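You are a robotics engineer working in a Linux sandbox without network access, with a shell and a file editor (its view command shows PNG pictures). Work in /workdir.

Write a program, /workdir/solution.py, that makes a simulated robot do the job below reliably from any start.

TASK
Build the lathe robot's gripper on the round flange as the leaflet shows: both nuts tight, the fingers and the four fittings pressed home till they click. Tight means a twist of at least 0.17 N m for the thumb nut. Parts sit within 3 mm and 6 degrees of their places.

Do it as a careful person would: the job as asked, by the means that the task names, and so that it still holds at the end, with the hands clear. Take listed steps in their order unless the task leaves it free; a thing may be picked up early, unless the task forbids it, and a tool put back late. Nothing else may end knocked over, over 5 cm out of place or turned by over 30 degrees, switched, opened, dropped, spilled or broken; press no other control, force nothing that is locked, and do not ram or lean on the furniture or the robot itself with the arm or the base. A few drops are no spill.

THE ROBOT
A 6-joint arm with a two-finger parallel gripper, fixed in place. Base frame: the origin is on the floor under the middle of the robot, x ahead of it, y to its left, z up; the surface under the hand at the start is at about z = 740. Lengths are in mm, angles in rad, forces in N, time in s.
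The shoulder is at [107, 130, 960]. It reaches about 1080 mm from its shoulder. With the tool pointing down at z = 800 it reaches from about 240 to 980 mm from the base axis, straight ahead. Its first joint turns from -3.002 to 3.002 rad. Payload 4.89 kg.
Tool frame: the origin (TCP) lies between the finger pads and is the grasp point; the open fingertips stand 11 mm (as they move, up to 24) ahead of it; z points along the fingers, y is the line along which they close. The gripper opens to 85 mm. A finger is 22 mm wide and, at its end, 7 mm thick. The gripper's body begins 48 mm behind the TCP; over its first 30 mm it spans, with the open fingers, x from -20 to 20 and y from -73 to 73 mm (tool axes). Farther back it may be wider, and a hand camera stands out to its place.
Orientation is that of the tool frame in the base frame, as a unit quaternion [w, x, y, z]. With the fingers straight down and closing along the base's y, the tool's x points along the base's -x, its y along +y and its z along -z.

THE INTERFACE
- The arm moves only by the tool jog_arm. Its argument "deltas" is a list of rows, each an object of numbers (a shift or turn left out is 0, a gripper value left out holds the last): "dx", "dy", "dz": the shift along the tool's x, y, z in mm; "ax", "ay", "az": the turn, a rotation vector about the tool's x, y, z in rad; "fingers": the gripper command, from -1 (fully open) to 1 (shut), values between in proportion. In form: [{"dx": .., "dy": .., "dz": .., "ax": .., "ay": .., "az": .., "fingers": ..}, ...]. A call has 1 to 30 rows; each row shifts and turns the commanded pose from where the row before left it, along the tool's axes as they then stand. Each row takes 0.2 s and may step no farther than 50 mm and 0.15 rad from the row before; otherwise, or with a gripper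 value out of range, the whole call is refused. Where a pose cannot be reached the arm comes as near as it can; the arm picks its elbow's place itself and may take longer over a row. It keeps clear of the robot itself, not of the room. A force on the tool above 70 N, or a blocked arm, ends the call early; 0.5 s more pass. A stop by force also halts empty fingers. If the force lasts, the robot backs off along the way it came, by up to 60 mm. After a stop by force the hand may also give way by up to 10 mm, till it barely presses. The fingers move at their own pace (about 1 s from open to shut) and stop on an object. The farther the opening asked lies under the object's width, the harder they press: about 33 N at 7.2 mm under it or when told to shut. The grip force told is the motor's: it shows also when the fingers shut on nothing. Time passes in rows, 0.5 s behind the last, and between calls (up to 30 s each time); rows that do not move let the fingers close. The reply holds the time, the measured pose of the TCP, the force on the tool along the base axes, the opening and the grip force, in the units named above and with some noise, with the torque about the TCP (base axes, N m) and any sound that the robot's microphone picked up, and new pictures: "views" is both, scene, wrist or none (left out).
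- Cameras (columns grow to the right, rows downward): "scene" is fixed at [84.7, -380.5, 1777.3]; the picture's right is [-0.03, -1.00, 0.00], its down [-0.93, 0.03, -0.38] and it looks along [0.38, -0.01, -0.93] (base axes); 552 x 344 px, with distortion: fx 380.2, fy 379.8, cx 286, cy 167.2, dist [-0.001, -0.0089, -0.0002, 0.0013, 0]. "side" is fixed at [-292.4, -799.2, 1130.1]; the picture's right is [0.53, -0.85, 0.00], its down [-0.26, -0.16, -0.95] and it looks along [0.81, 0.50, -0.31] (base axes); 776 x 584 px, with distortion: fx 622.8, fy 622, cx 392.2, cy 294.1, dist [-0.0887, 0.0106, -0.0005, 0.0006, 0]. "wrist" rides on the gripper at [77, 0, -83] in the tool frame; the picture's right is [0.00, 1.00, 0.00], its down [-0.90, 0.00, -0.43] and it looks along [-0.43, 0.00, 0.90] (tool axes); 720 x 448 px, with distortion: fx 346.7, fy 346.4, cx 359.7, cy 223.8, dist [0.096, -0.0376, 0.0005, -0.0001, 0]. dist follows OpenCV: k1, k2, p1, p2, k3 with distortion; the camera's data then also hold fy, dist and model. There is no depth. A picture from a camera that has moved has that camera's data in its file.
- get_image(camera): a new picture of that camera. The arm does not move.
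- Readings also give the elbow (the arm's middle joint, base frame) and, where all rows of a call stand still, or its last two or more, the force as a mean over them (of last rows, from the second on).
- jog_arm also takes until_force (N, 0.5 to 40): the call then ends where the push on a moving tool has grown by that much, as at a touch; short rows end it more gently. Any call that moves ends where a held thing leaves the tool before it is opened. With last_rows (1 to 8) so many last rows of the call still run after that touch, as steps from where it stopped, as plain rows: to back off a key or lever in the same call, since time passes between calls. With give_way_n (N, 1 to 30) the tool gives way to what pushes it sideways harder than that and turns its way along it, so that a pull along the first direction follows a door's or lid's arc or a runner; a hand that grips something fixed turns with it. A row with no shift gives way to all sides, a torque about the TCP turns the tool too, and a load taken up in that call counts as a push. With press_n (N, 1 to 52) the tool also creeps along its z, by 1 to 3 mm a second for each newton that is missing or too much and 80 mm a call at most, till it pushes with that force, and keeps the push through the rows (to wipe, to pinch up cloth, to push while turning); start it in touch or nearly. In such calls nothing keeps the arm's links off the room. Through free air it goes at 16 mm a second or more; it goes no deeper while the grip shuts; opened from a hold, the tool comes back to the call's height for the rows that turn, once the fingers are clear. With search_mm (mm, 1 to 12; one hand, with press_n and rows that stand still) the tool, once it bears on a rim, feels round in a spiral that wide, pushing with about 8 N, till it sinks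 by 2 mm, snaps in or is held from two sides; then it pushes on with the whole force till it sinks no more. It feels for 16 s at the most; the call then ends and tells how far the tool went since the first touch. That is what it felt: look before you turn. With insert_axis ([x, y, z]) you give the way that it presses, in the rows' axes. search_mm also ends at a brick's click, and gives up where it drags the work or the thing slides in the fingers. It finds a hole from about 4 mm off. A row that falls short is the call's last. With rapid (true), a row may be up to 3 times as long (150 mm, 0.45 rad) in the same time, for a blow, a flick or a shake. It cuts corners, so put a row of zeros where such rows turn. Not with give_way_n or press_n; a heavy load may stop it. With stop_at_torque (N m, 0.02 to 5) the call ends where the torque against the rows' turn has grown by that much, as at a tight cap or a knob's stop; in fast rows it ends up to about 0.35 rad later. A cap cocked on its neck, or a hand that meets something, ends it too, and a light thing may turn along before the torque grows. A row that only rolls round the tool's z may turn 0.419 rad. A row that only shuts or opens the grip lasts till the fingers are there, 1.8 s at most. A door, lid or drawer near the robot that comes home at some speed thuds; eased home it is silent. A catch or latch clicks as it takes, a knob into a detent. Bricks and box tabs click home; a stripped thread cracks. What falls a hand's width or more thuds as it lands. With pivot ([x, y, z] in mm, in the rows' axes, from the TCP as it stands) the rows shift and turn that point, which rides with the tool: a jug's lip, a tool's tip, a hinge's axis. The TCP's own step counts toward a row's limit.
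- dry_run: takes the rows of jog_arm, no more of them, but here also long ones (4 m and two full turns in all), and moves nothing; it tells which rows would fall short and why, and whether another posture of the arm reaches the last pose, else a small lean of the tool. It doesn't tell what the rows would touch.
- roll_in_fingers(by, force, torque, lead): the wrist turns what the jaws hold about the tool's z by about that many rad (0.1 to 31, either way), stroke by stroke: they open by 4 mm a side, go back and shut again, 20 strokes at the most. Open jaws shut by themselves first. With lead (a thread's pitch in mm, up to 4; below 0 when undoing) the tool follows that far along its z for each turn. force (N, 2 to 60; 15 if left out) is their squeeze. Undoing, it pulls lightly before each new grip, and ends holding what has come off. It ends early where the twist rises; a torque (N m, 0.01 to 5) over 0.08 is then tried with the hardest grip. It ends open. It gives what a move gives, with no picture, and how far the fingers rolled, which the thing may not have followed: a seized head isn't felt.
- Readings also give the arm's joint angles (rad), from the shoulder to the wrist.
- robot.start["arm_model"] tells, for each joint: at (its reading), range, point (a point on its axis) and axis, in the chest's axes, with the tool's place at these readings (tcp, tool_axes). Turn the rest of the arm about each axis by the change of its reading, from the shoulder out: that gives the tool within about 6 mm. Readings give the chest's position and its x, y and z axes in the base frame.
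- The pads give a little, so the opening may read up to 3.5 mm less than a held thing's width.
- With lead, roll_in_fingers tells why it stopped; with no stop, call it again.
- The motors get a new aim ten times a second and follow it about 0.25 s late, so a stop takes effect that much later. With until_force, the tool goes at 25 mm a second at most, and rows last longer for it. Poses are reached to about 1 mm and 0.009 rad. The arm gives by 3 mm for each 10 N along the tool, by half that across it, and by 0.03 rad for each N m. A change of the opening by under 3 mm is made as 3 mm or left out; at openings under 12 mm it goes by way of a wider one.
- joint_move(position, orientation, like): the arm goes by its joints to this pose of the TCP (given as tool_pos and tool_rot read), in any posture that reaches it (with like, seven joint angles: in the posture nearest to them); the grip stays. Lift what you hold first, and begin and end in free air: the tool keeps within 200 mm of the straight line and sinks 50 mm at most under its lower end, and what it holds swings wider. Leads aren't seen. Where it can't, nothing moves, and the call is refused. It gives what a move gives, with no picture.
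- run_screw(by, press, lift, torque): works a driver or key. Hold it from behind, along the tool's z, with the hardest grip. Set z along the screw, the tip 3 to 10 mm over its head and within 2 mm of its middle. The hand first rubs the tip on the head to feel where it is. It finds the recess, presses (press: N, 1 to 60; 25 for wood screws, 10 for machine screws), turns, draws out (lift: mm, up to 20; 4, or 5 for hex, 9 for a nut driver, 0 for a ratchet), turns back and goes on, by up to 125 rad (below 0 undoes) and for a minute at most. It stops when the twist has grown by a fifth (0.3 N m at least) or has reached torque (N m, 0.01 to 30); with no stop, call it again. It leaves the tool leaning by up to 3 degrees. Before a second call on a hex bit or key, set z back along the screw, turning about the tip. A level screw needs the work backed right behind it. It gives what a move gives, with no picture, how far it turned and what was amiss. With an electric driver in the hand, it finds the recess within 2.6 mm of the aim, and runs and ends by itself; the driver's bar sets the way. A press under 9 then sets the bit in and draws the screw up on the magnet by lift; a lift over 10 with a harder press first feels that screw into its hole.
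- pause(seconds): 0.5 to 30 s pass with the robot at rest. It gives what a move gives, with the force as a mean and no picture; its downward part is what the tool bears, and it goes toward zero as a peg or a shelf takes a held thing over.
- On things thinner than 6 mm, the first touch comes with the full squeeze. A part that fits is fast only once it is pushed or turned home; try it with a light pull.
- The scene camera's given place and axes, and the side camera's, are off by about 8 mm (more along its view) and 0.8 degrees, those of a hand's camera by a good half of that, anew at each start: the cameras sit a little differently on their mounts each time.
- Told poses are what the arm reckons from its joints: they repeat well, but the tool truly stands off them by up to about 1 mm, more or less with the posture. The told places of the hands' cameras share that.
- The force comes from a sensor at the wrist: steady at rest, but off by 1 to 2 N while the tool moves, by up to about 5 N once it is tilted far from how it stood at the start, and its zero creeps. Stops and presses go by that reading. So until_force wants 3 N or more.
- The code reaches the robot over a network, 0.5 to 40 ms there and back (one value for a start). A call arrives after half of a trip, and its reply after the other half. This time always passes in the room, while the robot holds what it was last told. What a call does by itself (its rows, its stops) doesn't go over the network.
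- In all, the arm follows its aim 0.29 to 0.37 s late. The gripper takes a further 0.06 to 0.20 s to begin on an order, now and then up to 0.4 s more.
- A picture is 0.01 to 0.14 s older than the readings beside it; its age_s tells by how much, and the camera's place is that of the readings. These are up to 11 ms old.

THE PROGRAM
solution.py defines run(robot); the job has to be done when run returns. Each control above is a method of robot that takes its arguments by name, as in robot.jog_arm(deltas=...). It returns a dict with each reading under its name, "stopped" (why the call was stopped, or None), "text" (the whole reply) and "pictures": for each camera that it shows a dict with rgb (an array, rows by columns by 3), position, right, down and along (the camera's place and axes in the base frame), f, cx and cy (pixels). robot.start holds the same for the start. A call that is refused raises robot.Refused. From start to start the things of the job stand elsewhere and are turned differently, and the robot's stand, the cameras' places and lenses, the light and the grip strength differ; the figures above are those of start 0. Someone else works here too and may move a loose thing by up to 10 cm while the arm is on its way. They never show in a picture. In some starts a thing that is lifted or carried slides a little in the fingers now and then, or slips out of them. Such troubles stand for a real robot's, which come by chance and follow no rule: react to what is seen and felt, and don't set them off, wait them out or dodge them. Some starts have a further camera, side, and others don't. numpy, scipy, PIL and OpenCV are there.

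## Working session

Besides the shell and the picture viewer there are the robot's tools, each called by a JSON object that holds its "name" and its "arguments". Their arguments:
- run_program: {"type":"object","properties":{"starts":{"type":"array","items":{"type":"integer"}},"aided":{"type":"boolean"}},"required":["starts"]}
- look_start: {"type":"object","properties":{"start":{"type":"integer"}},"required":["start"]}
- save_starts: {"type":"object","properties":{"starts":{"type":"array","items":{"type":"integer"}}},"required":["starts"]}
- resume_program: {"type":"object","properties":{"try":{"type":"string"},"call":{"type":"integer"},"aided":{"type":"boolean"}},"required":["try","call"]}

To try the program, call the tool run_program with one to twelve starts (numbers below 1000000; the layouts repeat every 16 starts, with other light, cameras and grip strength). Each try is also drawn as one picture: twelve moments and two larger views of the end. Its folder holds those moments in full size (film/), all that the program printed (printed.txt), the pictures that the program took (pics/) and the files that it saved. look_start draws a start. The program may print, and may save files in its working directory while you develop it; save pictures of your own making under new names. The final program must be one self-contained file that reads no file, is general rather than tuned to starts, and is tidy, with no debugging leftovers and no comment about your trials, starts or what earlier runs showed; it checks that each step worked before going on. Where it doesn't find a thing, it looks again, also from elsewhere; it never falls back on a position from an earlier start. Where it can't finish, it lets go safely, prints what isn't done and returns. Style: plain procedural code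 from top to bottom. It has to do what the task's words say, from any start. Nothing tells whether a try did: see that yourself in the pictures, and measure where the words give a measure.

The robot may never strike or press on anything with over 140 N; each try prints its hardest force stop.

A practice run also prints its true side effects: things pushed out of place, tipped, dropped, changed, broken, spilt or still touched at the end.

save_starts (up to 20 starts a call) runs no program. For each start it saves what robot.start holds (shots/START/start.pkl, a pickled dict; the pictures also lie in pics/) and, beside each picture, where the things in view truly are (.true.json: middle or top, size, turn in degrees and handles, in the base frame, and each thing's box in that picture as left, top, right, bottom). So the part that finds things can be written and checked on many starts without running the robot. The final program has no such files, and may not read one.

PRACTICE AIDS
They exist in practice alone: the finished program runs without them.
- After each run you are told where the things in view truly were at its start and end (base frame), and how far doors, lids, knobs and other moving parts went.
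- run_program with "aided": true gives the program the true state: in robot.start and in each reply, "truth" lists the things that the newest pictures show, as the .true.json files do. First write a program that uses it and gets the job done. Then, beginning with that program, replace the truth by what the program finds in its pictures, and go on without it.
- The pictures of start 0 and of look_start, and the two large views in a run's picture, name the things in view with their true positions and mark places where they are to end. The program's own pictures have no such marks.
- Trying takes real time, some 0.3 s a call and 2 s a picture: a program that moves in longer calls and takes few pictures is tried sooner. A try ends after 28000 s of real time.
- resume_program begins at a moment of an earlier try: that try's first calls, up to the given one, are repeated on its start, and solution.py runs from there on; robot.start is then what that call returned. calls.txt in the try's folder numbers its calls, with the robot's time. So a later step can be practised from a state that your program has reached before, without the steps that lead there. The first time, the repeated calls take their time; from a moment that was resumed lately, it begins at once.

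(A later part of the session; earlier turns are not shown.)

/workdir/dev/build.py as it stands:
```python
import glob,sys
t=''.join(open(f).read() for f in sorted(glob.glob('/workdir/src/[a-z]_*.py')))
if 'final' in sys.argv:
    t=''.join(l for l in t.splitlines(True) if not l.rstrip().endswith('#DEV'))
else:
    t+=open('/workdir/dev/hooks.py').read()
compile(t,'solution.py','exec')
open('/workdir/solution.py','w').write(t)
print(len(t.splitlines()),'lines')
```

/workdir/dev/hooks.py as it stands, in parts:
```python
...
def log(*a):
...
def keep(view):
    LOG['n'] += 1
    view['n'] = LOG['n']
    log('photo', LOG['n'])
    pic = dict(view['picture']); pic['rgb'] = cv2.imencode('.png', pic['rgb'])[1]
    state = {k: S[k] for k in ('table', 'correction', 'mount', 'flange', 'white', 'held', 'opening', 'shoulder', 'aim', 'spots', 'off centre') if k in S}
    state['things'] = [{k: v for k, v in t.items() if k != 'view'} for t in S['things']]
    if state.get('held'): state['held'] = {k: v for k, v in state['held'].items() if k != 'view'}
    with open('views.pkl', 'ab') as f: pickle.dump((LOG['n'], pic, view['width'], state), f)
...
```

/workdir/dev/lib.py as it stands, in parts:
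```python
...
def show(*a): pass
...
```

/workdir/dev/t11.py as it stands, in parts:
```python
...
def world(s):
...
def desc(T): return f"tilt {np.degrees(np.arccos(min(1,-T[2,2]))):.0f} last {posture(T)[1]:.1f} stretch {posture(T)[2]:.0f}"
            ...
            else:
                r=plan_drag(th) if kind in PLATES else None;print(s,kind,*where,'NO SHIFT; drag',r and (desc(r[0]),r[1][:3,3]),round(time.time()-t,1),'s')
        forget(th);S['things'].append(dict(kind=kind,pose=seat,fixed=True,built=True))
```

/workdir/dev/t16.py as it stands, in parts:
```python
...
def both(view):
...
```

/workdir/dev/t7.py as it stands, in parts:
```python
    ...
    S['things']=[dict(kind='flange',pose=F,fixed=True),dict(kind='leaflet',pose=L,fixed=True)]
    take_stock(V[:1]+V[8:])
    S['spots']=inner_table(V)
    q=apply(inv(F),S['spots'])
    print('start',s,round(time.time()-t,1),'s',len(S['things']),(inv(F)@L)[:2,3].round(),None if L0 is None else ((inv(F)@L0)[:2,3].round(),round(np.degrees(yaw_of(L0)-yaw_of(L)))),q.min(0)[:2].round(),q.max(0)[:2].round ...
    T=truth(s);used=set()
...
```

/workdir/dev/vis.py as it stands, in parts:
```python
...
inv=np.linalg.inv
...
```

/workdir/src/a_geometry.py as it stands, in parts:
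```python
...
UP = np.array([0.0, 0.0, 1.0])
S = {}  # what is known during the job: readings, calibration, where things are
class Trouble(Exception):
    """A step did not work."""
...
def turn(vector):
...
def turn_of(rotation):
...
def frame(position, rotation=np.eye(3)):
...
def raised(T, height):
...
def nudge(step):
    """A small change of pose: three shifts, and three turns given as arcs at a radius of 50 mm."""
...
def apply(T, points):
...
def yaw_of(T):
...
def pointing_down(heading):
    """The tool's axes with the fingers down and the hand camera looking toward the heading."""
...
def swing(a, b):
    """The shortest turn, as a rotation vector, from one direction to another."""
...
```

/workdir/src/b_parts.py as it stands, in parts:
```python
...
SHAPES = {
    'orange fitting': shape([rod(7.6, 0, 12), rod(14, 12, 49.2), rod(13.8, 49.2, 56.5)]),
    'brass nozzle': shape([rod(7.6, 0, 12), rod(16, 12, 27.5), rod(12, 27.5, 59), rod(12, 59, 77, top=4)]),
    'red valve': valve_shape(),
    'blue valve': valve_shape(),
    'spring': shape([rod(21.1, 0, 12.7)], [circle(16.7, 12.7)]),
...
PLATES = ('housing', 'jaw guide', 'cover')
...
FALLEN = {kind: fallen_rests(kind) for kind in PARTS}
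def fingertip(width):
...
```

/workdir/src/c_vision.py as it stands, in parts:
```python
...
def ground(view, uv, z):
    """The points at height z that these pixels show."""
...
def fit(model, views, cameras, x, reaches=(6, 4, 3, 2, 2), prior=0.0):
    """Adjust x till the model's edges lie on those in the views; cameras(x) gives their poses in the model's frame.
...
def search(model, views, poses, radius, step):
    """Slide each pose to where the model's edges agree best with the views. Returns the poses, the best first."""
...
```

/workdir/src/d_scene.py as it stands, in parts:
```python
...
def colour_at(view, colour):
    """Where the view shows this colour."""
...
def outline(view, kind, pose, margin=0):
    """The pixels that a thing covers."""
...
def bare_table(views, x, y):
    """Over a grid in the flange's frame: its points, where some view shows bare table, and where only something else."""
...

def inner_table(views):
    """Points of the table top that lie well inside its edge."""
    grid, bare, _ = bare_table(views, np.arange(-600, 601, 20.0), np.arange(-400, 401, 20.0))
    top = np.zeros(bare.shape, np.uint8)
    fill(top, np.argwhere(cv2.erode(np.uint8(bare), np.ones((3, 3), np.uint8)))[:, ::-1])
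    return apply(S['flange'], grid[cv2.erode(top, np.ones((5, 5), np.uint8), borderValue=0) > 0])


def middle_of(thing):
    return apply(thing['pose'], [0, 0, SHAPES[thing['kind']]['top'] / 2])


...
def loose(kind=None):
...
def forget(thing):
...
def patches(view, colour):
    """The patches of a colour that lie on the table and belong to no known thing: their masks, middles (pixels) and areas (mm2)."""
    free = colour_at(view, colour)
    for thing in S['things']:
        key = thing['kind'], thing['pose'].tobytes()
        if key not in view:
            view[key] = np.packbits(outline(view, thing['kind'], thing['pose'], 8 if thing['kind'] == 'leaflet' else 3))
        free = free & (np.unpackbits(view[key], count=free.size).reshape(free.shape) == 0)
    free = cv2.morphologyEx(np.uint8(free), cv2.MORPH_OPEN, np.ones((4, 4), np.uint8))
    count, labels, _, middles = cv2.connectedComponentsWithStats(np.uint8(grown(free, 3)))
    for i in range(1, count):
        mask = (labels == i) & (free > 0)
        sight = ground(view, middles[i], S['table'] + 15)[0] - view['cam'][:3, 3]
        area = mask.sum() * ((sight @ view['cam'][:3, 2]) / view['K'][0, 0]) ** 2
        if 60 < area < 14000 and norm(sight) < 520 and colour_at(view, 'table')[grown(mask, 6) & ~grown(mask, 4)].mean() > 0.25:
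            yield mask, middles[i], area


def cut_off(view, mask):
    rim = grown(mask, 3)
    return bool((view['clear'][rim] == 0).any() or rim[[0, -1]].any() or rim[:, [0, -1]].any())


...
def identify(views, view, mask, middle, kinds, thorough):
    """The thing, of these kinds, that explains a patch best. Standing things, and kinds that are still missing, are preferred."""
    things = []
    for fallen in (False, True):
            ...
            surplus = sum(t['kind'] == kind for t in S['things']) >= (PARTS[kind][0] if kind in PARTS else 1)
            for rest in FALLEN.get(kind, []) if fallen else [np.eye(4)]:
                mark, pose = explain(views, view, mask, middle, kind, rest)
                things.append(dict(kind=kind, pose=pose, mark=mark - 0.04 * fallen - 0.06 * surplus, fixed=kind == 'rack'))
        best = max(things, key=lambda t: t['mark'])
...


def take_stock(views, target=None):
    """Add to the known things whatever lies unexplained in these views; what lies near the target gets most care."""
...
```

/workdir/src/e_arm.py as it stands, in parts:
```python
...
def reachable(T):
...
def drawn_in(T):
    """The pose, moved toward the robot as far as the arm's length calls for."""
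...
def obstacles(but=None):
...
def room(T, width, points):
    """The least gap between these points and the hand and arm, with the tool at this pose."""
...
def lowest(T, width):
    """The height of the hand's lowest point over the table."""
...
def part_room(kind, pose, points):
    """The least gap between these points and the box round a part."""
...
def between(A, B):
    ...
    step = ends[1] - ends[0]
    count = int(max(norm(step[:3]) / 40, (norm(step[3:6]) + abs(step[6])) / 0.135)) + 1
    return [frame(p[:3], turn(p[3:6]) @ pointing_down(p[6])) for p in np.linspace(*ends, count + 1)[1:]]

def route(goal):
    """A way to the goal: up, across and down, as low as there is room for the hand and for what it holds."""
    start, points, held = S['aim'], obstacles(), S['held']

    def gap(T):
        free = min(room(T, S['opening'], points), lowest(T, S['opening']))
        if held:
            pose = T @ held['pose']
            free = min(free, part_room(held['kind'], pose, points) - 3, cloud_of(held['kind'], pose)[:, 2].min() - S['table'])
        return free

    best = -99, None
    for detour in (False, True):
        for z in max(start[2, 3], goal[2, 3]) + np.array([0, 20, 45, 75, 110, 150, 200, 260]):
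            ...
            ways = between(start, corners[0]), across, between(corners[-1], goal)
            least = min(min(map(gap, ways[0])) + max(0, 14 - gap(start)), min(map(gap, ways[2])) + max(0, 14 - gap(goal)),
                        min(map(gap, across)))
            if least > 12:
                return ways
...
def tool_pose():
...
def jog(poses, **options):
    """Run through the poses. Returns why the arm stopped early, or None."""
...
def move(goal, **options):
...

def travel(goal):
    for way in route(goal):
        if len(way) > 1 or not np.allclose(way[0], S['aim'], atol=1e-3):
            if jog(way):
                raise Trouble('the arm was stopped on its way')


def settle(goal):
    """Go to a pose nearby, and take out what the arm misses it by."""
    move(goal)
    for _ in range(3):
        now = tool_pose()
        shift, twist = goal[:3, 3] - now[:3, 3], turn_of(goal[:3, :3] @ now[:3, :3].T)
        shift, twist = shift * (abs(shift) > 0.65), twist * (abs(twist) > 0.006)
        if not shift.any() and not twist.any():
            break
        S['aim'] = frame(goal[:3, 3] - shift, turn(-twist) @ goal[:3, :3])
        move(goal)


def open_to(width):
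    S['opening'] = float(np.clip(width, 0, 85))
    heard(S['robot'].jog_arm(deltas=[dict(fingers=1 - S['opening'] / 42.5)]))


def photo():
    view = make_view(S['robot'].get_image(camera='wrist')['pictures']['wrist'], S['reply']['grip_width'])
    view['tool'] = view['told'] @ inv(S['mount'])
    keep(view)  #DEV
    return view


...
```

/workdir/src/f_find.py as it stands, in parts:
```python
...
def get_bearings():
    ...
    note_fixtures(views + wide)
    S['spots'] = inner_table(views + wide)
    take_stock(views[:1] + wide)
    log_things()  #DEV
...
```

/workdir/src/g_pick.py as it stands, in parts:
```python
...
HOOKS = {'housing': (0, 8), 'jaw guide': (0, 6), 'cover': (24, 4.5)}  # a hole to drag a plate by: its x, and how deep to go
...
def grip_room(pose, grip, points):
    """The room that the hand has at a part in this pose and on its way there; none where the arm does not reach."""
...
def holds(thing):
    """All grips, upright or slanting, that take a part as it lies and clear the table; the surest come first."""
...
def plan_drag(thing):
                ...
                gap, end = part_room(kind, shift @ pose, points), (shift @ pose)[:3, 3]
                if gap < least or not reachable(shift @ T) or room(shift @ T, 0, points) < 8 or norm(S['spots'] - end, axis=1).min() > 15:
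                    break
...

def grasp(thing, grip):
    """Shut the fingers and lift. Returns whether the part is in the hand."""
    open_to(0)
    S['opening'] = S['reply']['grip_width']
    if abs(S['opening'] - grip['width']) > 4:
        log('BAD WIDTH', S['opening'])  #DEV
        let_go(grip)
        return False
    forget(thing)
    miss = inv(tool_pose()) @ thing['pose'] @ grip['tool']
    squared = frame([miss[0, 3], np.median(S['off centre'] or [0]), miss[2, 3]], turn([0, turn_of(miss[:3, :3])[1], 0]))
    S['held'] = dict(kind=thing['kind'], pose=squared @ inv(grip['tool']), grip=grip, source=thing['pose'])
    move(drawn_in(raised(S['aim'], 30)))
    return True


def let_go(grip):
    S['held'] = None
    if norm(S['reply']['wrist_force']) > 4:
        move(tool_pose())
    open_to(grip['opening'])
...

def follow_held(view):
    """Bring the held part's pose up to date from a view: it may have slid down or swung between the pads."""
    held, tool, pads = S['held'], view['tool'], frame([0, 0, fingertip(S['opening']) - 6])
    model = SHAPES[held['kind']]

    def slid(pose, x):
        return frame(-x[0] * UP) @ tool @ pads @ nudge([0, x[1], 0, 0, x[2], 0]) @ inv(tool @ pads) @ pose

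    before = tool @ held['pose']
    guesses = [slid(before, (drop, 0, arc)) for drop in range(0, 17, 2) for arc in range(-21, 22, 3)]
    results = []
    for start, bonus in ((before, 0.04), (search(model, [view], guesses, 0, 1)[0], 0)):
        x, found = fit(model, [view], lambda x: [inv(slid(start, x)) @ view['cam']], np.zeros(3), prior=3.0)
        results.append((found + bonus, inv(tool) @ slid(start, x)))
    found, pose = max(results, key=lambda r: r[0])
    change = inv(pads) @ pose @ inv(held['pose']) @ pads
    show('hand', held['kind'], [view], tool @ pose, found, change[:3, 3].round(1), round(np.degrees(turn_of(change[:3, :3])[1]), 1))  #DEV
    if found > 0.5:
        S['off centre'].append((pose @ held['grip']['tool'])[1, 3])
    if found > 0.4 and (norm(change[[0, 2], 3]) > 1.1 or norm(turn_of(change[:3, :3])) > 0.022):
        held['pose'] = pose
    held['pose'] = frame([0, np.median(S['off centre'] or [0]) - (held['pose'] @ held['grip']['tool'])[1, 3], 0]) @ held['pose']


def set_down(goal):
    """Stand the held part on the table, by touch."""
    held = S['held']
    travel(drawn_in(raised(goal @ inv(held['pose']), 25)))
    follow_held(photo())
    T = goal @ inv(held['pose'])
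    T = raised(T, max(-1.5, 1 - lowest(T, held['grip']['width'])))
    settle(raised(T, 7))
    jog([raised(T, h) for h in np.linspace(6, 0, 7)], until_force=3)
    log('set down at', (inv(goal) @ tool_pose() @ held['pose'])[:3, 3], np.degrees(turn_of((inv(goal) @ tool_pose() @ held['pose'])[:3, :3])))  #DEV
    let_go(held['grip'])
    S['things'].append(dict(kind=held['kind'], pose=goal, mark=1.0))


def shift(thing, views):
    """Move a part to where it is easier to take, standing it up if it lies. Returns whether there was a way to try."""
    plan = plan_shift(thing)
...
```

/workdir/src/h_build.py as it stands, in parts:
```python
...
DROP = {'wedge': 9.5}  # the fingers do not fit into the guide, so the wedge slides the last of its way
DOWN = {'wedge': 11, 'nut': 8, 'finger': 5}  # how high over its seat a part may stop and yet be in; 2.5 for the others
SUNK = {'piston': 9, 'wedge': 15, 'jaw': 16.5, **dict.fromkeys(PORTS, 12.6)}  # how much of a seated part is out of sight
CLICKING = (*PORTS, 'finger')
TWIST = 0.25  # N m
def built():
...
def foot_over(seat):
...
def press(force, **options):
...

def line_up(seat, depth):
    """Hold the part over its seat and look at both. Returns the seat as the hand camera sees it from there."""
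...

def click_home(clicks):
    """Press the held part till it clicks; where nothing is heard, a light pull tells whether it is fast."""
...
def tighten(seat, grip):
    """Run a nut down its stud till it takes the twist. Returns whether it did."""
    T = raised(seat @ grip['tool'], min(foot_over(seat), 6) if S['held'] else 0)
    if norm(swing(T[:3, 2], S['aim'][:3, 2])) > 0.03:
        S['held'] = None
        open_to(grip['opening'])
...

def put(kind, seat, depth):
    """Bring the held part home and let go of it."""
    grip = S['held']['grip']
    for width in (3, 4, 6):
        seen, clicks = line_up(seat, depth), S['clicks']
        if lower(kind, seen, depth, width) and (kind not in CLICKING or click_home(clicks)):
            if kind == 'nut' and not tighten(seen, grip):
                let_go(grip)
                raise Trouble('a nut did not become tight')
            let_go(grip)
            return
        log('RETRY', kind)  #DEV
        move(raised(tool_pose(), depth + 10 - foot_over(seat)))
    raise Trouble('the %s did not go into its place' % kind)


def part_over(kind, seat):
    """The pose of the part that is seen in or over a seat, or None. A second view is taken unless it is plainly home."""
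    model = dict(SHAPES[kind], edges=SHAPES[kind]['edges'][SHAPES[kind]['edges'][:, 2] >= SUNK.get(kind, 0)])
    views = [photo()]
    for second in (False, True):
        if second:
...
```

```bash
cd /workdir; cp -r src /tmp/src013; python - <<'E'
import re
def sub(path, old, new):
    s=open(path).read(); assert s.count(old)==1,(path,old,s.count(old)); open(path,'w').write(s.replace(old,new))

# 1 table outline
s=open('src/d_scene.py').read()
a=s.index('def inner_table'); b=s.index('def middle_of')
s=s[:a]+'''def note_table(views):
    """Note the table's edges, and a grid of spots that lie well inside them."""
    grid, bare, _ = bare_table(views, np.arange(-800, 801, 5.0), np.arange(-450, 551, 5.0))
    _, labels, sizes, _ = cv2.connectedComponentsWithStats(cv2.erode(np.uint8(bare), np.ones((3, 3), np.uint8)))
    grid = apply(S['flange'], grid)
    S['edges'] = ConvexHull(grid[labels == 1 + sizes[1:, 4].argmax()][:, :2]).equations
    S['spots'] = grid[::4, ::4][inside_table(grid[::4, ::4]) > 90]


def inside_table(points):
    """How far points lie inside the table's edges."""
    return -(points[..., :2] @ S['edges'][:, :2].T + S['edges'][:, 2]).max(-1)


def over_table(view):
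    """The pixels that have the table top behind them."""
    if 'table' not in view:
        h, w = view['clear'].shape
        uv = np.dstack(np.meshgrid(np.arange(4, w, 8), np.arange(4, h, 8)))
        view['table'] = cv2.resize(inside_table(ground(view, uv, S['table'])).reshape(len(uv), -1), (w, h)) > 0
    return view['table']


'''+s[b:]
open('src/d_scene.py','w').write(s)
sub('src/d_scene.py',"    free = colour_at(view, colour)\n","    free = colour_at(view, colour) & over_table(view)\n")
sub('src/d_scene.py',"    return bool((view['clear'][rim] == 0).any() or rim[[0, -1]].any() or rim[:, [0, -1]].any())",
 "    return bool(not (view['clear'] & over_table(view))[rim].all() or rim[[0, -1]].any() or rim[:, [0, -1]].any())")
sub('src/d_scene.py',"mark=mark - 0.04 * fallen - 0.06 * surplus, fixed=kind == 'rack'))","mark=mark - doubt, fixed=kind == 'rack'))")
sub('src/d_scene.py',"            for rest in FALLEN.get(kind, []) if fallen else [np.eye(4)]:\n","            doubt = 0.06 * surplus + (0.12 if kind in PLATES else 0.04) * fallen\n            for rest in FALLEN.get(kind, []) if fallen else [np.eye(4)]:\n")
sub('src/f_find.py',"    S['spots'] = inner_table(views + wide)\n","    note_table(views + wide)\n")
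sub('src/g_pick.py',"norm(S['spots'] - end, axis=1).min() > 15","inside_table(end) < 80")
sub('dev/hooks.py',"'spots', ","'spots', 'edges', ")
sub('dev/t7.py',"    take_stock(V[:1]+V[8:])\n    S['spots']=inner_table(V)\n","    note_table(V);take_stock(V[:1]+V[8:])\n")

# 2 moving
sub('src/e_arm.py','''    def gap(T):
        free = min(room(T, S['opening'], points), lowest(T, S['opening']))
        if held:
            pose = T @ held['pose']
''','''    def gap(T, slide=0):
        free = min(room(T, S['opening'], points), lowest(T, S['opening']))
        if held:
            pose = raised(T @ held['pose'], -slide)
''')
sub('src/e_arm.py',"""                        min(map(gap, across)))
""","""                        min(gap(T, held['grip']['reach'] / 2 if held else 0) for T in across))
""")
sub('src/e_arm.py','''    """A way to the goal: up, across and down, as low as there is room for the hand and for what it holds."""''',
 '''    """A way to the goal: up, across and down, as low as there is room for the hand and for what it holds, which may slide."""''')
s=open('src/e_arm.py').read()
a=s.index('def travel'); b=s.index('def open_to')
s=s[:a]+'''def travel(goal):
    """Go to a pose by a free way. With a load, or after a stop, the hand comes down by touch and stays short of what it meets."""
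    for again in (False, True, True):
        up, across, down = route(goal)
        wary = dict(until_force=6) if again or S['held'] else {}
        if not stride(up + across[:0]) and not stride(across, **(wary if again else {})):
            stopped = stride(down, **wary)
            if stopped and wary:
                move(drawn_in(raised(tool_pose(), 20)))
            if wary or not stopped:
                return
        log('STOPPED ON THE WAY')  #DEV
        move(drawn_in(raised(tool_pose(), 60)))
    raise Trouble('the arm was stopped on its way')


def settle(goal, **options):
    """Go to a pose nearby, and take out what the arm misses it by. Returns why the arm stopped early, or None."""
    stopped = move(goal, **options)
    for _ in range(0 if stopped else 3):
        now = tool_pose()
        shift, twist = goal[:3, 3] - now[:3, 3], turn_of(goal[:3, :3] @ now[:3, :3].T)
        shift, twist = shift * (abs(shift) > 0.65), twist * (abs(twist) > 0.006)
        if not shift.any() and not twist.any():
            break
        S['aim'] = frame(goal[:3, 3] - shift, turn(-twist) @ goal[:3, :3])
        move(goal)
    return stopped


'''+s[b:]
open('src/e_arm.py','w').write(s)
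E
sed -n '/^def travel/,/^def settle/p' src/e_arm.py
```

```text
def travel(goal):
    """Go to a pose by a free way. With a load, or after a stop, the hand comes down by touch and stays short of what it meets."""
    for again in (False, True, True):
        up, across, down = route(goal)
        wary = dict(until_force=6) if again or S['held'] else {}
        if not stride(up + across[:0]) and not stride(across, **(wary if again else {})):
            stopped = stride(down, **wary)
            if stopped and wary:
                move(drawn_in(raised(tool_pose(), 20)))
            if wary or not stopped:
                return
        log('STOPPED ON THE WAY')  #DEV
        move(drawn_in(raised(tool_pose(), 60)))
    raise Trouble('the arm was stopped on its way')


def settle(goal, **options):
```

```bash
cd /workdir; python - <<'E'
def sub(path, old, new):
    s=open(path).read(); assert s.count(old)==1,(path,old,s.count(old)); open(path,'w').write(s.replace(old,new))
def between(path,a,b,new):
    s=open(path).read(); i=s.index(a); j=s.index(b,i+1) if b else len(s); open(path,'w').write(s[:i]+new+s[j:])
between('src/e_arm.py','def travel','def settle','''def travel(goal):
    """Go to a pose by a free way. With a load, or after a stop, the hand comes down by touch and stays short of what it meets."""
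    for again in (False, True, True):
        up, across, down = route(goal)
        wary = dict(until_force=6) if again or S['held'] else {}
        if not jog(up) and not jog(across, **(wary if again else {})):
            if not jog(down, **wary):
                return
            if wary:
                log('TOUCHED ON THE WAY DOWN')  #DEV
                move(drawn_in(raised(tool_pose(), 20)))
                return
        log('STOPPED ON THE WAY')  #DEV
        move(drawn_in(raised(tool_pose(), 60)))
    raise Trouble('the arm was stopped on its way')


''')
sub('src/e_arm.py',"    count = int(max(norm(step[:3]) / 40, (norm(step[3:6]) + abs(step[6])) / 0.135)) + 1\n","    count = int(max(norm(step[:3]) / 40, (norm(step[3:6]) + abs(step[6])) / 0.135) + 0.999)\n")
between('src/e_arm.py',"            least = min(min(map(gap, ways[0]))","            if least > 12",'''            least = min([gap(T) + leeway for way, leeway in zip(ways[::2], leeways) for T in way]
                        + [gap(T, held['grip']['reach'] / 2 if held else 0) for T in across], default=99)
''')
sub('src/e_arm.py',"    best = -99, None\n","    best, leeways = (-99, None), [max(0, 14 - gap(T)) for T in (start, goal)]\n")

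# grasp / follow / set down
between('src/g_pick.py','def grasp','def let_go','''def grasp(thing, grip):
    """Shut the fingers, lift and look. Returns whether the part sits well in the hand; if not, it is left where it was."""
    open_to(0)
    S['opening'] = S['reply']['grip_width']
    if abs(S['opening'] - grip['width']) > 4:
        log('BAD WIDTH', S['opening'])  #DEV
        let_go(grip)
        return False
    forget(thing)
    miss = inv(tool_pose()) @ thing['pose'] @ grip['tool']
    squared = frame([miss[0, 3], np.median(S['off centre'] or [0]), miss[2, 3]], turn([0, turn_of(miss[:3, :3])[1], 0]))
    held = S['held'] = dict(kind=thing['kind'], pose=squared @ inv(grip['tool']), grip=grip, source=thing['pose'])
    move(drawn_in(raised(S['aim'], 30)))
    if not follow_held(photo()) or norm(apply(held['pose'] @ grip['tool'], [0, 0, 15]) - [0, 0, 15]) > 6:
        log('PUT BACK')  #DEV
        set_down(held['source'])
    return S['held'] is not None


''')
between('src/g_pick.py','def follow_held','def shift','''def follow_held(view):
    """Bring the held part's pose up to date: it may have slid down or swung between the pads. Returns whether it was seen."""
    held, tool, pads = S['held'], view['tool'], frame([0, 0, fingertip(S['opening']) - 6])
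    model = SHAPES[held['kind']]

    def slid(pose, x):
        return frame(-x[0] * UP) @ tool @ pads @ nudge([0, x[1], 0, 0, x[2], 0]) @ inv(tool @ pads) @ pose

    before = tool @ held['pose']
    guesses = [slid(before, (drop, 0, arc)) for drop in np.arange(-4, held['grip']['reach'], 2) for arc in range(-30, 31, 3)]
    results = []
    for start, doubt in ((before, 0), (search(model, [view], guesses, 0, 1)[0], 0.12)):
        x, found = fit(model, [view], lambda x: [inv(slid(start, x)) @ view['cam']], np.zeros(3), prior=3.0)
        results.append((found - doubt, inv(tool) @ slid(start, x)))
    found, pose = max(results, key=lambda r: r[0])
    change = inv(pads) @ pose @ inv(held['pose']) @ pads
    show('hand', held['kind'], [view], tool @ pose, found, change[:3, 3].round(1), round(np.degrees(turn_of(change[:3, :3])[1]), 1))  #DEV
    if found > 0.5:
        S['off centre'].append((pose @ held['grip']['tool'])[1, 3])
    if found > 0.33 and (norm(change[[0, 2], 3]) > 1.1 or norm(turn_of(change[:3, :3])) > 0.022):
        held['pose'] = pose
    held['pose'] = frame([0, np.median(S['off centre'] or [0]) - (held['pose'] @ held['grip']['tool'])[1, 3], 0]) @ held['pose']
    return found > 0.33


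def set_down(goal):
    """Stand the held part on the table, by touch."""
    held = S['held']
    travel(drawn_in(raised(goal @ inv(held['pose']), 25)))
    follow_held(photo())
    T = goal @ inv(held['pose'])
    T = raised(T, max(-1.5, 1 - lowest(T, held['grip']['width'])))
    if not settle(raised(T, 7), until_force=4):
        jog([raised(T, h) for h in np.linspace(6, 0, 7)], until_force=3)
    log('set down at', (inv(goal) @ tool_pose() @ held['pose'])[:3, 3], np.degrees(turn_of((inv(goal) @ tool_pose() @ held['pose'])[:3, :3])))  #DEV
    let_go(held['grip'])
    S['things'].append(dict(kind=held['kind'], pose=goal, mark=1.0))


''')

# seating
between('src/h_build.py','def line_up','def click_home','''def upper_part(kind, height):
    """A part's shape without the edges under this height."""
    return dict(SHAPES[kind], edges=SHAPES[kind]['edges'][SHAPES[kind]['edges'][:, 2] >= height])


def drift(model, view, pose):
    """How far a thing on the table stands off its pose, as the view shows it."""
    x, found = fit(model, [view], lambda x: [inv(frame([*x, 0]) @ pose) @ view['cam']], np.zeros(2), (6, 4, 3, 2, 2), 3.0)
    log('  # drift', x, found)  #DEV
    return frame([*x, 0]) if found > 0.3 and norm(x) < 3.5 else np.eye(4)


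def line_up(seat, depth):
    """Hold the part over its seat and look at both. Returns the seat as seen from there, or None if the grip is no good."""
    held = S['held']
    kind = held['kind']
    travel(raised(seat @ inv(held['pose']), depth + 25))
    view = photo()
    if not follow_held(view) or grip_room(raised(seat, DROP.get(kind, 0)), dict(held['grip'], tool=inv(held['pose'])), obstacles()) < -1.5:
        return None
    view['clear'][outline(view, kind, view['tool'] @ held['pose'], 3)] = 0
    if kind in CARRIERS:
        carrier = min([t for t in built() if t['kind'] == CARRIERS[kind][0]], key=lambda t: norm(t['pose'][:2, 3] - seat[:2, 3]))
        return drift(upper_part(*CARRIERS[kind]), view, carrier['pose']) @ seat
    for thing in built():
        view['clear'][outline(view, thing['kind'], thing['pose'], 3)] = 0
    return drift(SHAPES['flange'], view, S['flange']) @ seat


def lower(kind, seat, depth, width):
    """Lower the held part into its seat, feeling round where it catches. Returns whether it went in."""
    T, down = seat @ inv(S['held']['pose']), DOWN.get(kind, 2.5)
    settle(raised(T, depth + 3), until_force=6)
    for again in (False, True):
        if again:
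            move(raised(T, foot_over(seat) + 1), until_force=15)
        move(raised(T, DROP.get(kind, -1.5)), until_force=6)
        log('foot', foot_over(seat), (inv(seat) @ tool_pose() @ S['held']['pose'])[:2, 3])  #DEV
        if foot_over(seat) > down:
            press(10, search_mm=width)
            log('searched', foot_over(seat), (inv(seat) @ tool_pose() @ S['held']['pose'])[:2, 3])  #DEV
        if foot_over(seat) < down + (3.5 if kind == 'nut' else 1.2):
            return True
    return False


''')
sub('src/h_build.py',"CLICKING = ","CARRIERS = {'finger': ('jaw', 27), 'pad': ('finger', 15)}  # what a part goes on where that has play, and how much of it is hidden\nCLICKING = ")
sub('src/h_build.py',"    if norm(swing(T[:3, 2], S['aim'][:3, 2])) > 0.03:\n","    if norm(swing(T[:3, 2], S['aim'][:3, 2])) > 0.03 or tool_pose()[2, 3] - T[2, 3] > 3:\n")
between('src/h_build.py','def put(','def part_over','''def put(kind, seat, depth):
    """Bring the held part home and let go of it. Returns whether it went in; if not, it is put back."""
    held = S['held']
    for width in (3, 4, 6):
        seen, clicks = line_up(seat, depth), S['clicks']
        if seen is None:
            break
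        if lower(kind, seen, depth, width) and (kind not in CLICKING or click_home(clicks)):
            tight = kind != 'nut' or tighten(seen, held['grip'])
            let_go(held['grip'])
            if not tight:
                raise Trouble('a nut did not become tight')
            return True
        log('RETRY', kind)  #DEV
        move(raised(tool_pose(), max(5, depth + 10 - foot_over(seat))))
    log('PUT BACK', kind)  #DEV
    set_down(held['source'])
    return False


''')
sub('src/h_build.py',"    model = dict(SHAPES[kind], edges=SHAPES[kind]['edges'][SHAPES[kind]['edges'][:, 2] >= SUNK.get(kind, 0)])\n    views = [photo()]\n","    model, views = upper_part(kind, SUNK.get(kind, 0)), [photo()]\n")
sub('src/h_build.py',"            put(kind, seat, depth)\n","            if not put(kind, seat, depth):\n                continue\n")
E
export OMP_NUM_THREADS=1 OPENBLAS_NUM_THREADS=1; cd dev; (python t7.py 0 1 2 3 4 5 6 7 > /tmp/a.txt &  python t7.py 8 9 10 11 12 13 14 15 > /tmp/b.txt; wait); cat /tmp/a.txt /tmp/b.txt
```

```text
start 0 6.4 s 21 [ 25. 190.] (array([ 30., 195.]), -1) [-520. -150.] [520. 330.]
start 1 6.1 s 21 [-30. 200.] (array([-35., 200.]), -1) [-520. -150.] [520. 330.]
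   ok  wedge 0.38 [0. 0. 1.] ('wedge', 0.6, 2) [-363. -105.]
start 2 6.6 s 21 [-55. 195.] (array([-60., 195.]), 0) [-500. -150.] [520. 250.]
start 3 6.0 s 21 [ 25. 210.] (array([ 30., 210.]), 0) [-500. -150.] [520. 330.]
start 4 7.6 s 21 [-45. 205.] (array([-45., 205.]), 0) [-520. -150.] [520. 330.]
   BAD pad 0.38 [0. 0. 1.] ('pad', 10.1, 6) [147. 133.]
   missing ['grip pad']
start 5 5.3 s 21 [-70. 200.] (array([-70., 200.]), 0) [-520. -150.] [520. 330.]
start 6 5.8 s 20 [ 40. 210.] (array([ 40., 210.]), 0) [-520. -150.] [520. 330.]
   missing ['piston']
start 7 6.1 s 21 [ 15. 200.] (array([ 25., 200.]), 0) [-520. -150.] [500. 310.]
start 8 6.4 s 21 [-25. 210.] (array([-30., 210.]), 0) [-500. -150.] [520. 270.]
start 9 7.0 s 21 [-55. 185.] (array([-60., 185.]), -1) [-520. -150.] [520. 330.]
   BAD spring 0.4 [1. 0. 0.] ('jaw', 12.6, 0) [478. -31.]
   missing ['sliding jaw']
start 10 6.4 s 21 [ 25. 215.] (array([ 25., 215.]), 0) [-500. -150.] [520. 330.]
start 11 5.8 s 21 [  0. 200.] (array([  5., 200.]), 0) [-520. -150.] [520. 330.]
start 12 6.0 s 21 [ 90. 220.] (array([ 90., 220.]), 0) [-520. -150.] [520. 330.]
start 13 5.4 s 20 [ 20. 185.] (array([ 15., 185.]), 0) [-500. -150.] [520. 310.]
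   missing ['brass wedge']
start 14 5.6 s 21 [ 55. 165.] (array([ 60., 165.]), 0) [-520. -150.] [520. 330.]
start 15 5.4 s 21 [ 45. 205.] (array([ 45., 205.]), 0) [-520. -150.] [520. 310.]
```

```bash
cd /workdir/dev; export OMP_NUM_THREADS=1 OPENBLAS_NUM_THREADS=1; sed -i "s/desc(r\[0\])/desc(th['pose']@r[0]['tool'])/" t11.py; (python t11.py 0 1 2 3 4 5 6 7 > /tmp/a.txt &  python t11.py 8 9 10 11 12 13 14 15 > /tmp/b.txt; wait); cat /tmp/a.txt /tmp/b.txt | cut -c1-170; cd ..; python dev/build.py
```

```text
1 finger [232. 236.] 852 shift tilt 0 last 1.2 stretch 743 w 24 room 8.9 -> [480.  70.] tilt 0 last 0.0 stretch 680 then True 0.2 s
2 spring [-370.  197.] 947 shift tilt 12 last -0.1 stretch 784 w 21.5 room 22.6 -> [-480.  -70.] tilt 12 last -0.1 stretch 625 then True 0.4 s
2 pad [201. 273.] 932 shift tilt 12 last -1.2 stretch 797 w 26 room 8.1 -> [460.  30.] tilt 12 last -0.0 stretch 628 then True 0.1 s
4 red valve [306. 236.] 994 shift tilt 24 last -0.0 stretch 789 w 16 room 44.5 -> [500. -50.] tilt 24 last -0.1 stretch 567 then True 0.5 s
4 housing [-374.    3.] 920 shift tilt 12 last -0.7 stretch 767 w 56 room 38.7 -> [500. -50.] tilt 12 last 0.1 stretch 615 then True 0.2 s
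4 jaw [389. 154.] 930 shift tilt 12 last -0.5 stretch 772 w 14 room 56.7 -> [500. -50.] tilt 12 last 0.0 stretch 615 then True 0.2 s
5 finger [  6. 117.] 666 shift tilt 0 last -0.2 stretch 555 w 24 room 4.2 -> [-240.   70.] tilt 0 last -0.0 stretch 574 then True 0.4 s
5 pad [ 75. -68.] 479 shift tilt 0 last 1.5 stretch 364 w 18.3 room 3.4 -> [ 260. -150.] tilt 0 last 0.0 stretch 330 then True 0.7 s
6 piston [-429.  180.] 1004 shift tilt 24 last 0.0 stretch 800 w 10 room 67.7 -> [-260.  -50.] tilt 24 last -0.1 stretch 511 then True 0.7 s
6 pad [98. 55.] 754 shift tilt 0 last -2.9 stretch 652 w 26 room 3.5 -> [ 200. -130.] tilt 0 last 0.0 stretch 466 then True 3.5 s
7 housing [-329.  280.] 1002 NO SHIFT; drag None 0.3 s
8 jaw [-19. 105.] 724 shift tilt 0 last 0.7 stretch 613 w 14 room 3.8 -> [-220. -110.] tilt 0 last 0.1 stretch 505 then True 0.3 s
10 finger [350. 107.] 730 shift tilt 0 last -0.3 stretch 613 w 28 room 10.8 -> [480. 110.] tilt 0 last 0.1 stretch 662 then True 0.2 s
11 finger [112.  36.] 634 shift tilt 0 last 1.3 stretch 522 w 24 room 3.1 -> [-180. -150.] tilt 0 last 0.0 stretch 419 then True 0.7 s
12 spring [-198.  213.] 961 shift tilt 12 last -0.0 stretch 799 w 21.5 room 16.9 -> [-340. -150.] tilt 12 last 0.0 stretch 543 then True 0.4 s
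13 piston [-41. -77.] 541 shift tilt 0 last 0.4 stretch 425 w 10 room 3.2 -> [-180. -150.] tilt 0 last -0.1 stretch 414 then True 4.0 s
14 jaw [124. -13.] 586 shift tilt 0 last 1.1 stretch 477 w 14 room 6.6 -> [460. -10.] tilt 0 last -0.1 stretch 576 then True 0.3 s
14 nut [325. 206.] 833 shift tilt 12 last -1.1 stretch 692 w 22 room 6.1 -> [480.  90.] tilt 12 last -0.0 stretch 621 then True 1.1 s
15 spring [-393.  111.] 926 shift tilt 12 last -0.1 stretch 764 w 21.5 room 99.0 -> [-420.  -70.] tilt 12 last 0.0 stretch 626 then True 0.4 s
15 jaw [310. 204.] 937 shift tilt 12 last 0.0 stretch 775 w 16 room 36.8 -> [440. -10.] tilt 12 last 0.0 stretch 624 then True 0.1 s
15 cover [-97.  78.] 791 shift tilt 0 last -1.6 stretch 686 w 56 room 10.2 -> [-240.   30.] tilt 0 last -0.1 stretch 712 then True 0.6 s
1594 lines
```

```bash
cd /workdir/dev; export OMP_NUM_THREADS=1 OPENBLAS_NUM_THREADS=1; cat > t17.py <<'E'
from t11 import *
import lib
world(7);th=loose('housing')[0];kind='housing';pose=th['pose'];points=obstacles(th)
print(inside_table(pose[:3,3]),part_room(kind,pose,points), (inv(S['flange'])@pose)[:3,3], np.degrees(yaw_of(inv(S['flange'])@pose)))
x,depth=HOOKS[kind]
for tilt in np.radians((-22, 22, -28, 28, -34, 34, -42, 42)):
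  for heading in np.arange(4)*np.pi/2:
    T=pose @ frame([x, 0, SHAPES[kind]['top'] - depth], pointing_down(heading))@ frame([-depth / np.tan(2 * tilt), 0, 0], turn([0, tilt, 0])) @ frame([11 * np.sign(tilt), 0, -fingertip(0)])
    if reachable(T): print(np.degrees(tilt),heading,desc(T),reachable(raised(T,30)),room(T,0,points))
for t in S['things']: 
    if norm(t['pose'][:3,3]-pose[:3,3])<300: print(t['kind'],(inv(S['flange'])@t['pose'])[:3,3],np.degrees(yaw_of(inv(S['flange'])@t['pose'])))
E
python t17.py; python plan.py 7
```

```text
29.186944734685085 60.40737870340708 [-328.78  279.83  -36.  ] -138.03657189579445
-28.0 4.71238898038469 tilt 28 last -0.4 stretch 785 True 27.836684626268553
28.0 1.5707963267948966 tilt 28 last 2.8 stretch 785 True 27.836684626268553
-34.0 4.71238898038469 tilt 34 last -0.4 stretch 769 True 23.001473401220974
34.0 1.5707963267948966 tilt 34 last 2.8 stretch 769 True 23.001473401221038
-42.0 4.71238898038469 tilt 42 last -0.3 stretch 751 True 16.848621332825886
42.0 1.5707963267948966 tilt 42 last 2.8 stretch 751 True 16.848621332825886
housing [-328.78  279.83  -36.  ] -138.03657189579445
wedge [-384.78   61.37  -36.  ] -138.03657189579445
```

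```bash
cd /workdir; cat > dev/ed.py <<'E'
def sub(path, old, new):
    s=open(path).read(); assert s.count(old)==1,(path,old,s.count(old)); open(path,'w').write(s.replace(old,new))
def between(path,a,b,new):
    s=open(path).read(); i=s.index(a); j=s.index(b,i+1) if b else len(s); open(path,'w').write(s[:i]+new+s[j:])
E
python - <<'E'
exec(open('dev/ed.py').read())
between('src/d_scene.py','def note_table','def inside_table','''def note_table(views):
    """Note the table's edges, but for the far one, which may be out of sight, and a grid of spots that lie well inside them."""
    grid, bare, _ = bare_table(views, np.arange(-800, 801, 5.0), np.arange(-450, 551, 5.0))
    _, labels, sizes, _ = cv2.connectedComponentsWithStats(cv2.erode(np.uint8(bare), np.ones((3, 3), np.uint8)))
    grid = apply(S['flange'], grid)
    top = np.float32(grid[labels == 1 + sizes[1:, 4].argmax()][:, :2])
    S['edges'] = ConvexHull(cv2.boxPoints(cv2.minAreaRect(top))).equations
    S['spots'] = grid[::4, ::4][inside_table(grid[::4, ::4]) > 90]
    S['edges'] = S['edges'][S['edges'][:, :2] @ S['flange'][:2, 1] < 0.7]


''')
sub('dev/t7.py',"q.max(0)[:2].round())","q.max(0)[:2].round(),np.c_[np.degrees(np.arctan2(*(S['edges'][:,:2]@F[:2,:2]).T[::-1])),S['edges'][:,2]+S['edges'][:,:2]@F[:2,3]].ravel().round())")
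E
export OMP_NUM_THREADS=1 OPENBLAS_NUM_THREADS=1; cd dev; (python t7.py 0 1 2 3 4 5 6 7 > /tmp/a.txt &  python t7.py 8 9 10 11 12 13 14 15 > /tmp/b.txt; wait); cat /tmp/a.txt /tmp/b.txt | sed 's/(array.*) \[/[/'; python t11.py 7; cd ..; python dev/build.py
```

```text
start 0 6.6 s 21 [ 25. 190.] [-520. -150.] [500. 310.] [   0. -610.  -90. -255. -180. -610.]
start 1 5.9 s 21 [-30. 200.] [-520. -150.] [520. 330.] [  -0. -610.  -90. -255.  180. -610.]
   ok  wedge 0.38 [0. 0. 1.] ('wedge', 0.6, 2) [-363. -105.]
start 2 6.8 s 21 [-55. 195.] [-500. -150.] [520. 250.] [ -90. -255. -180. -610.    0. -615.]
start 3 5.9 s 21 [ 25. 210.] [-500. -150.] [520. 330.] [ -90. -255. -180. -610.    0. -610.]
start 4 7.6 s 21 [-45. 205.] [-520. -150.] [520. 330.] [   0. -615.  -90. -255. -180. -615.]
   BAD pad 0.38 [0. 0. 1.] ('pad', 10.1, 6) [147. 133.]
   missing ['grip pad']
start 5 10.1 s 21 [-70. 200.] [-520. -170.] [520. 330.] [   1. -615.  -89. -259. -179. -614.]
start 6 6.1 s 20 [ 40. 210.] [-500. -150.] [520. 330.] [   0. -615.  -90. -250. -180. -610.]
   missing ['piston']
start 7 6.2 s 21 [ 15. 200.] [-520. -150.] [520. 310.] [   0. -610.  -90. -255. -180. -615.]
start 8 8.3 s 21 [-25. 210.] [-520. -170.] [520. 270.] [   1. -615.  -89. -258. -179. -612.]
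start 9 8.4 s 21 [-55. 185.] [-520. -170.] [520. 330.] [   1. -615.  -89. -258. -179. -612.]
   BAD spring 0.4 [1. 0. 0.] ('jaw', 12.6, 0) [478. -31.]
   missing ['sliding jaw']
start 10 5.8 s 21 [ 25. 215.] [-520. -150.] [520. 330.] [   0. -615.  -90. -257. -180. -611.]
start 11 5.7 s 21 [  0. 200.] [-520. -150.] [520. 330.] [  -0. -615.  -90. -256.  180. -611.]
start 12 6.4 s 21 [ 90. 220.] [-520. -150.] [520. 330.] [  -0. -611.  -90. -255.  180. -610.]
start 13 5.8 s 20 [ 20. 185.] [-520. -150.] [520. 310.] [  -0. -611.  -90. -255.  180. -611.]
   missing ['brass wedge']
start 14 5.8 s 21 [ 55. 165.] [-520. -150.] [520. 330.] [  -0. -610.  -90. -255.  180. -615.]
start 15 5.6 s 21 [ 45. 205.] [-520. -150.] [500. 330.] [ -90. -255. -180. -615.    0. -610.]
7 housing [-329.  280.] 1002 NO SHIFT; drag ('tilt 28 last -0.4 stretch 785', array([-103.92,   60.  ,    0.  ])) 0.4 s
1596 lines
```

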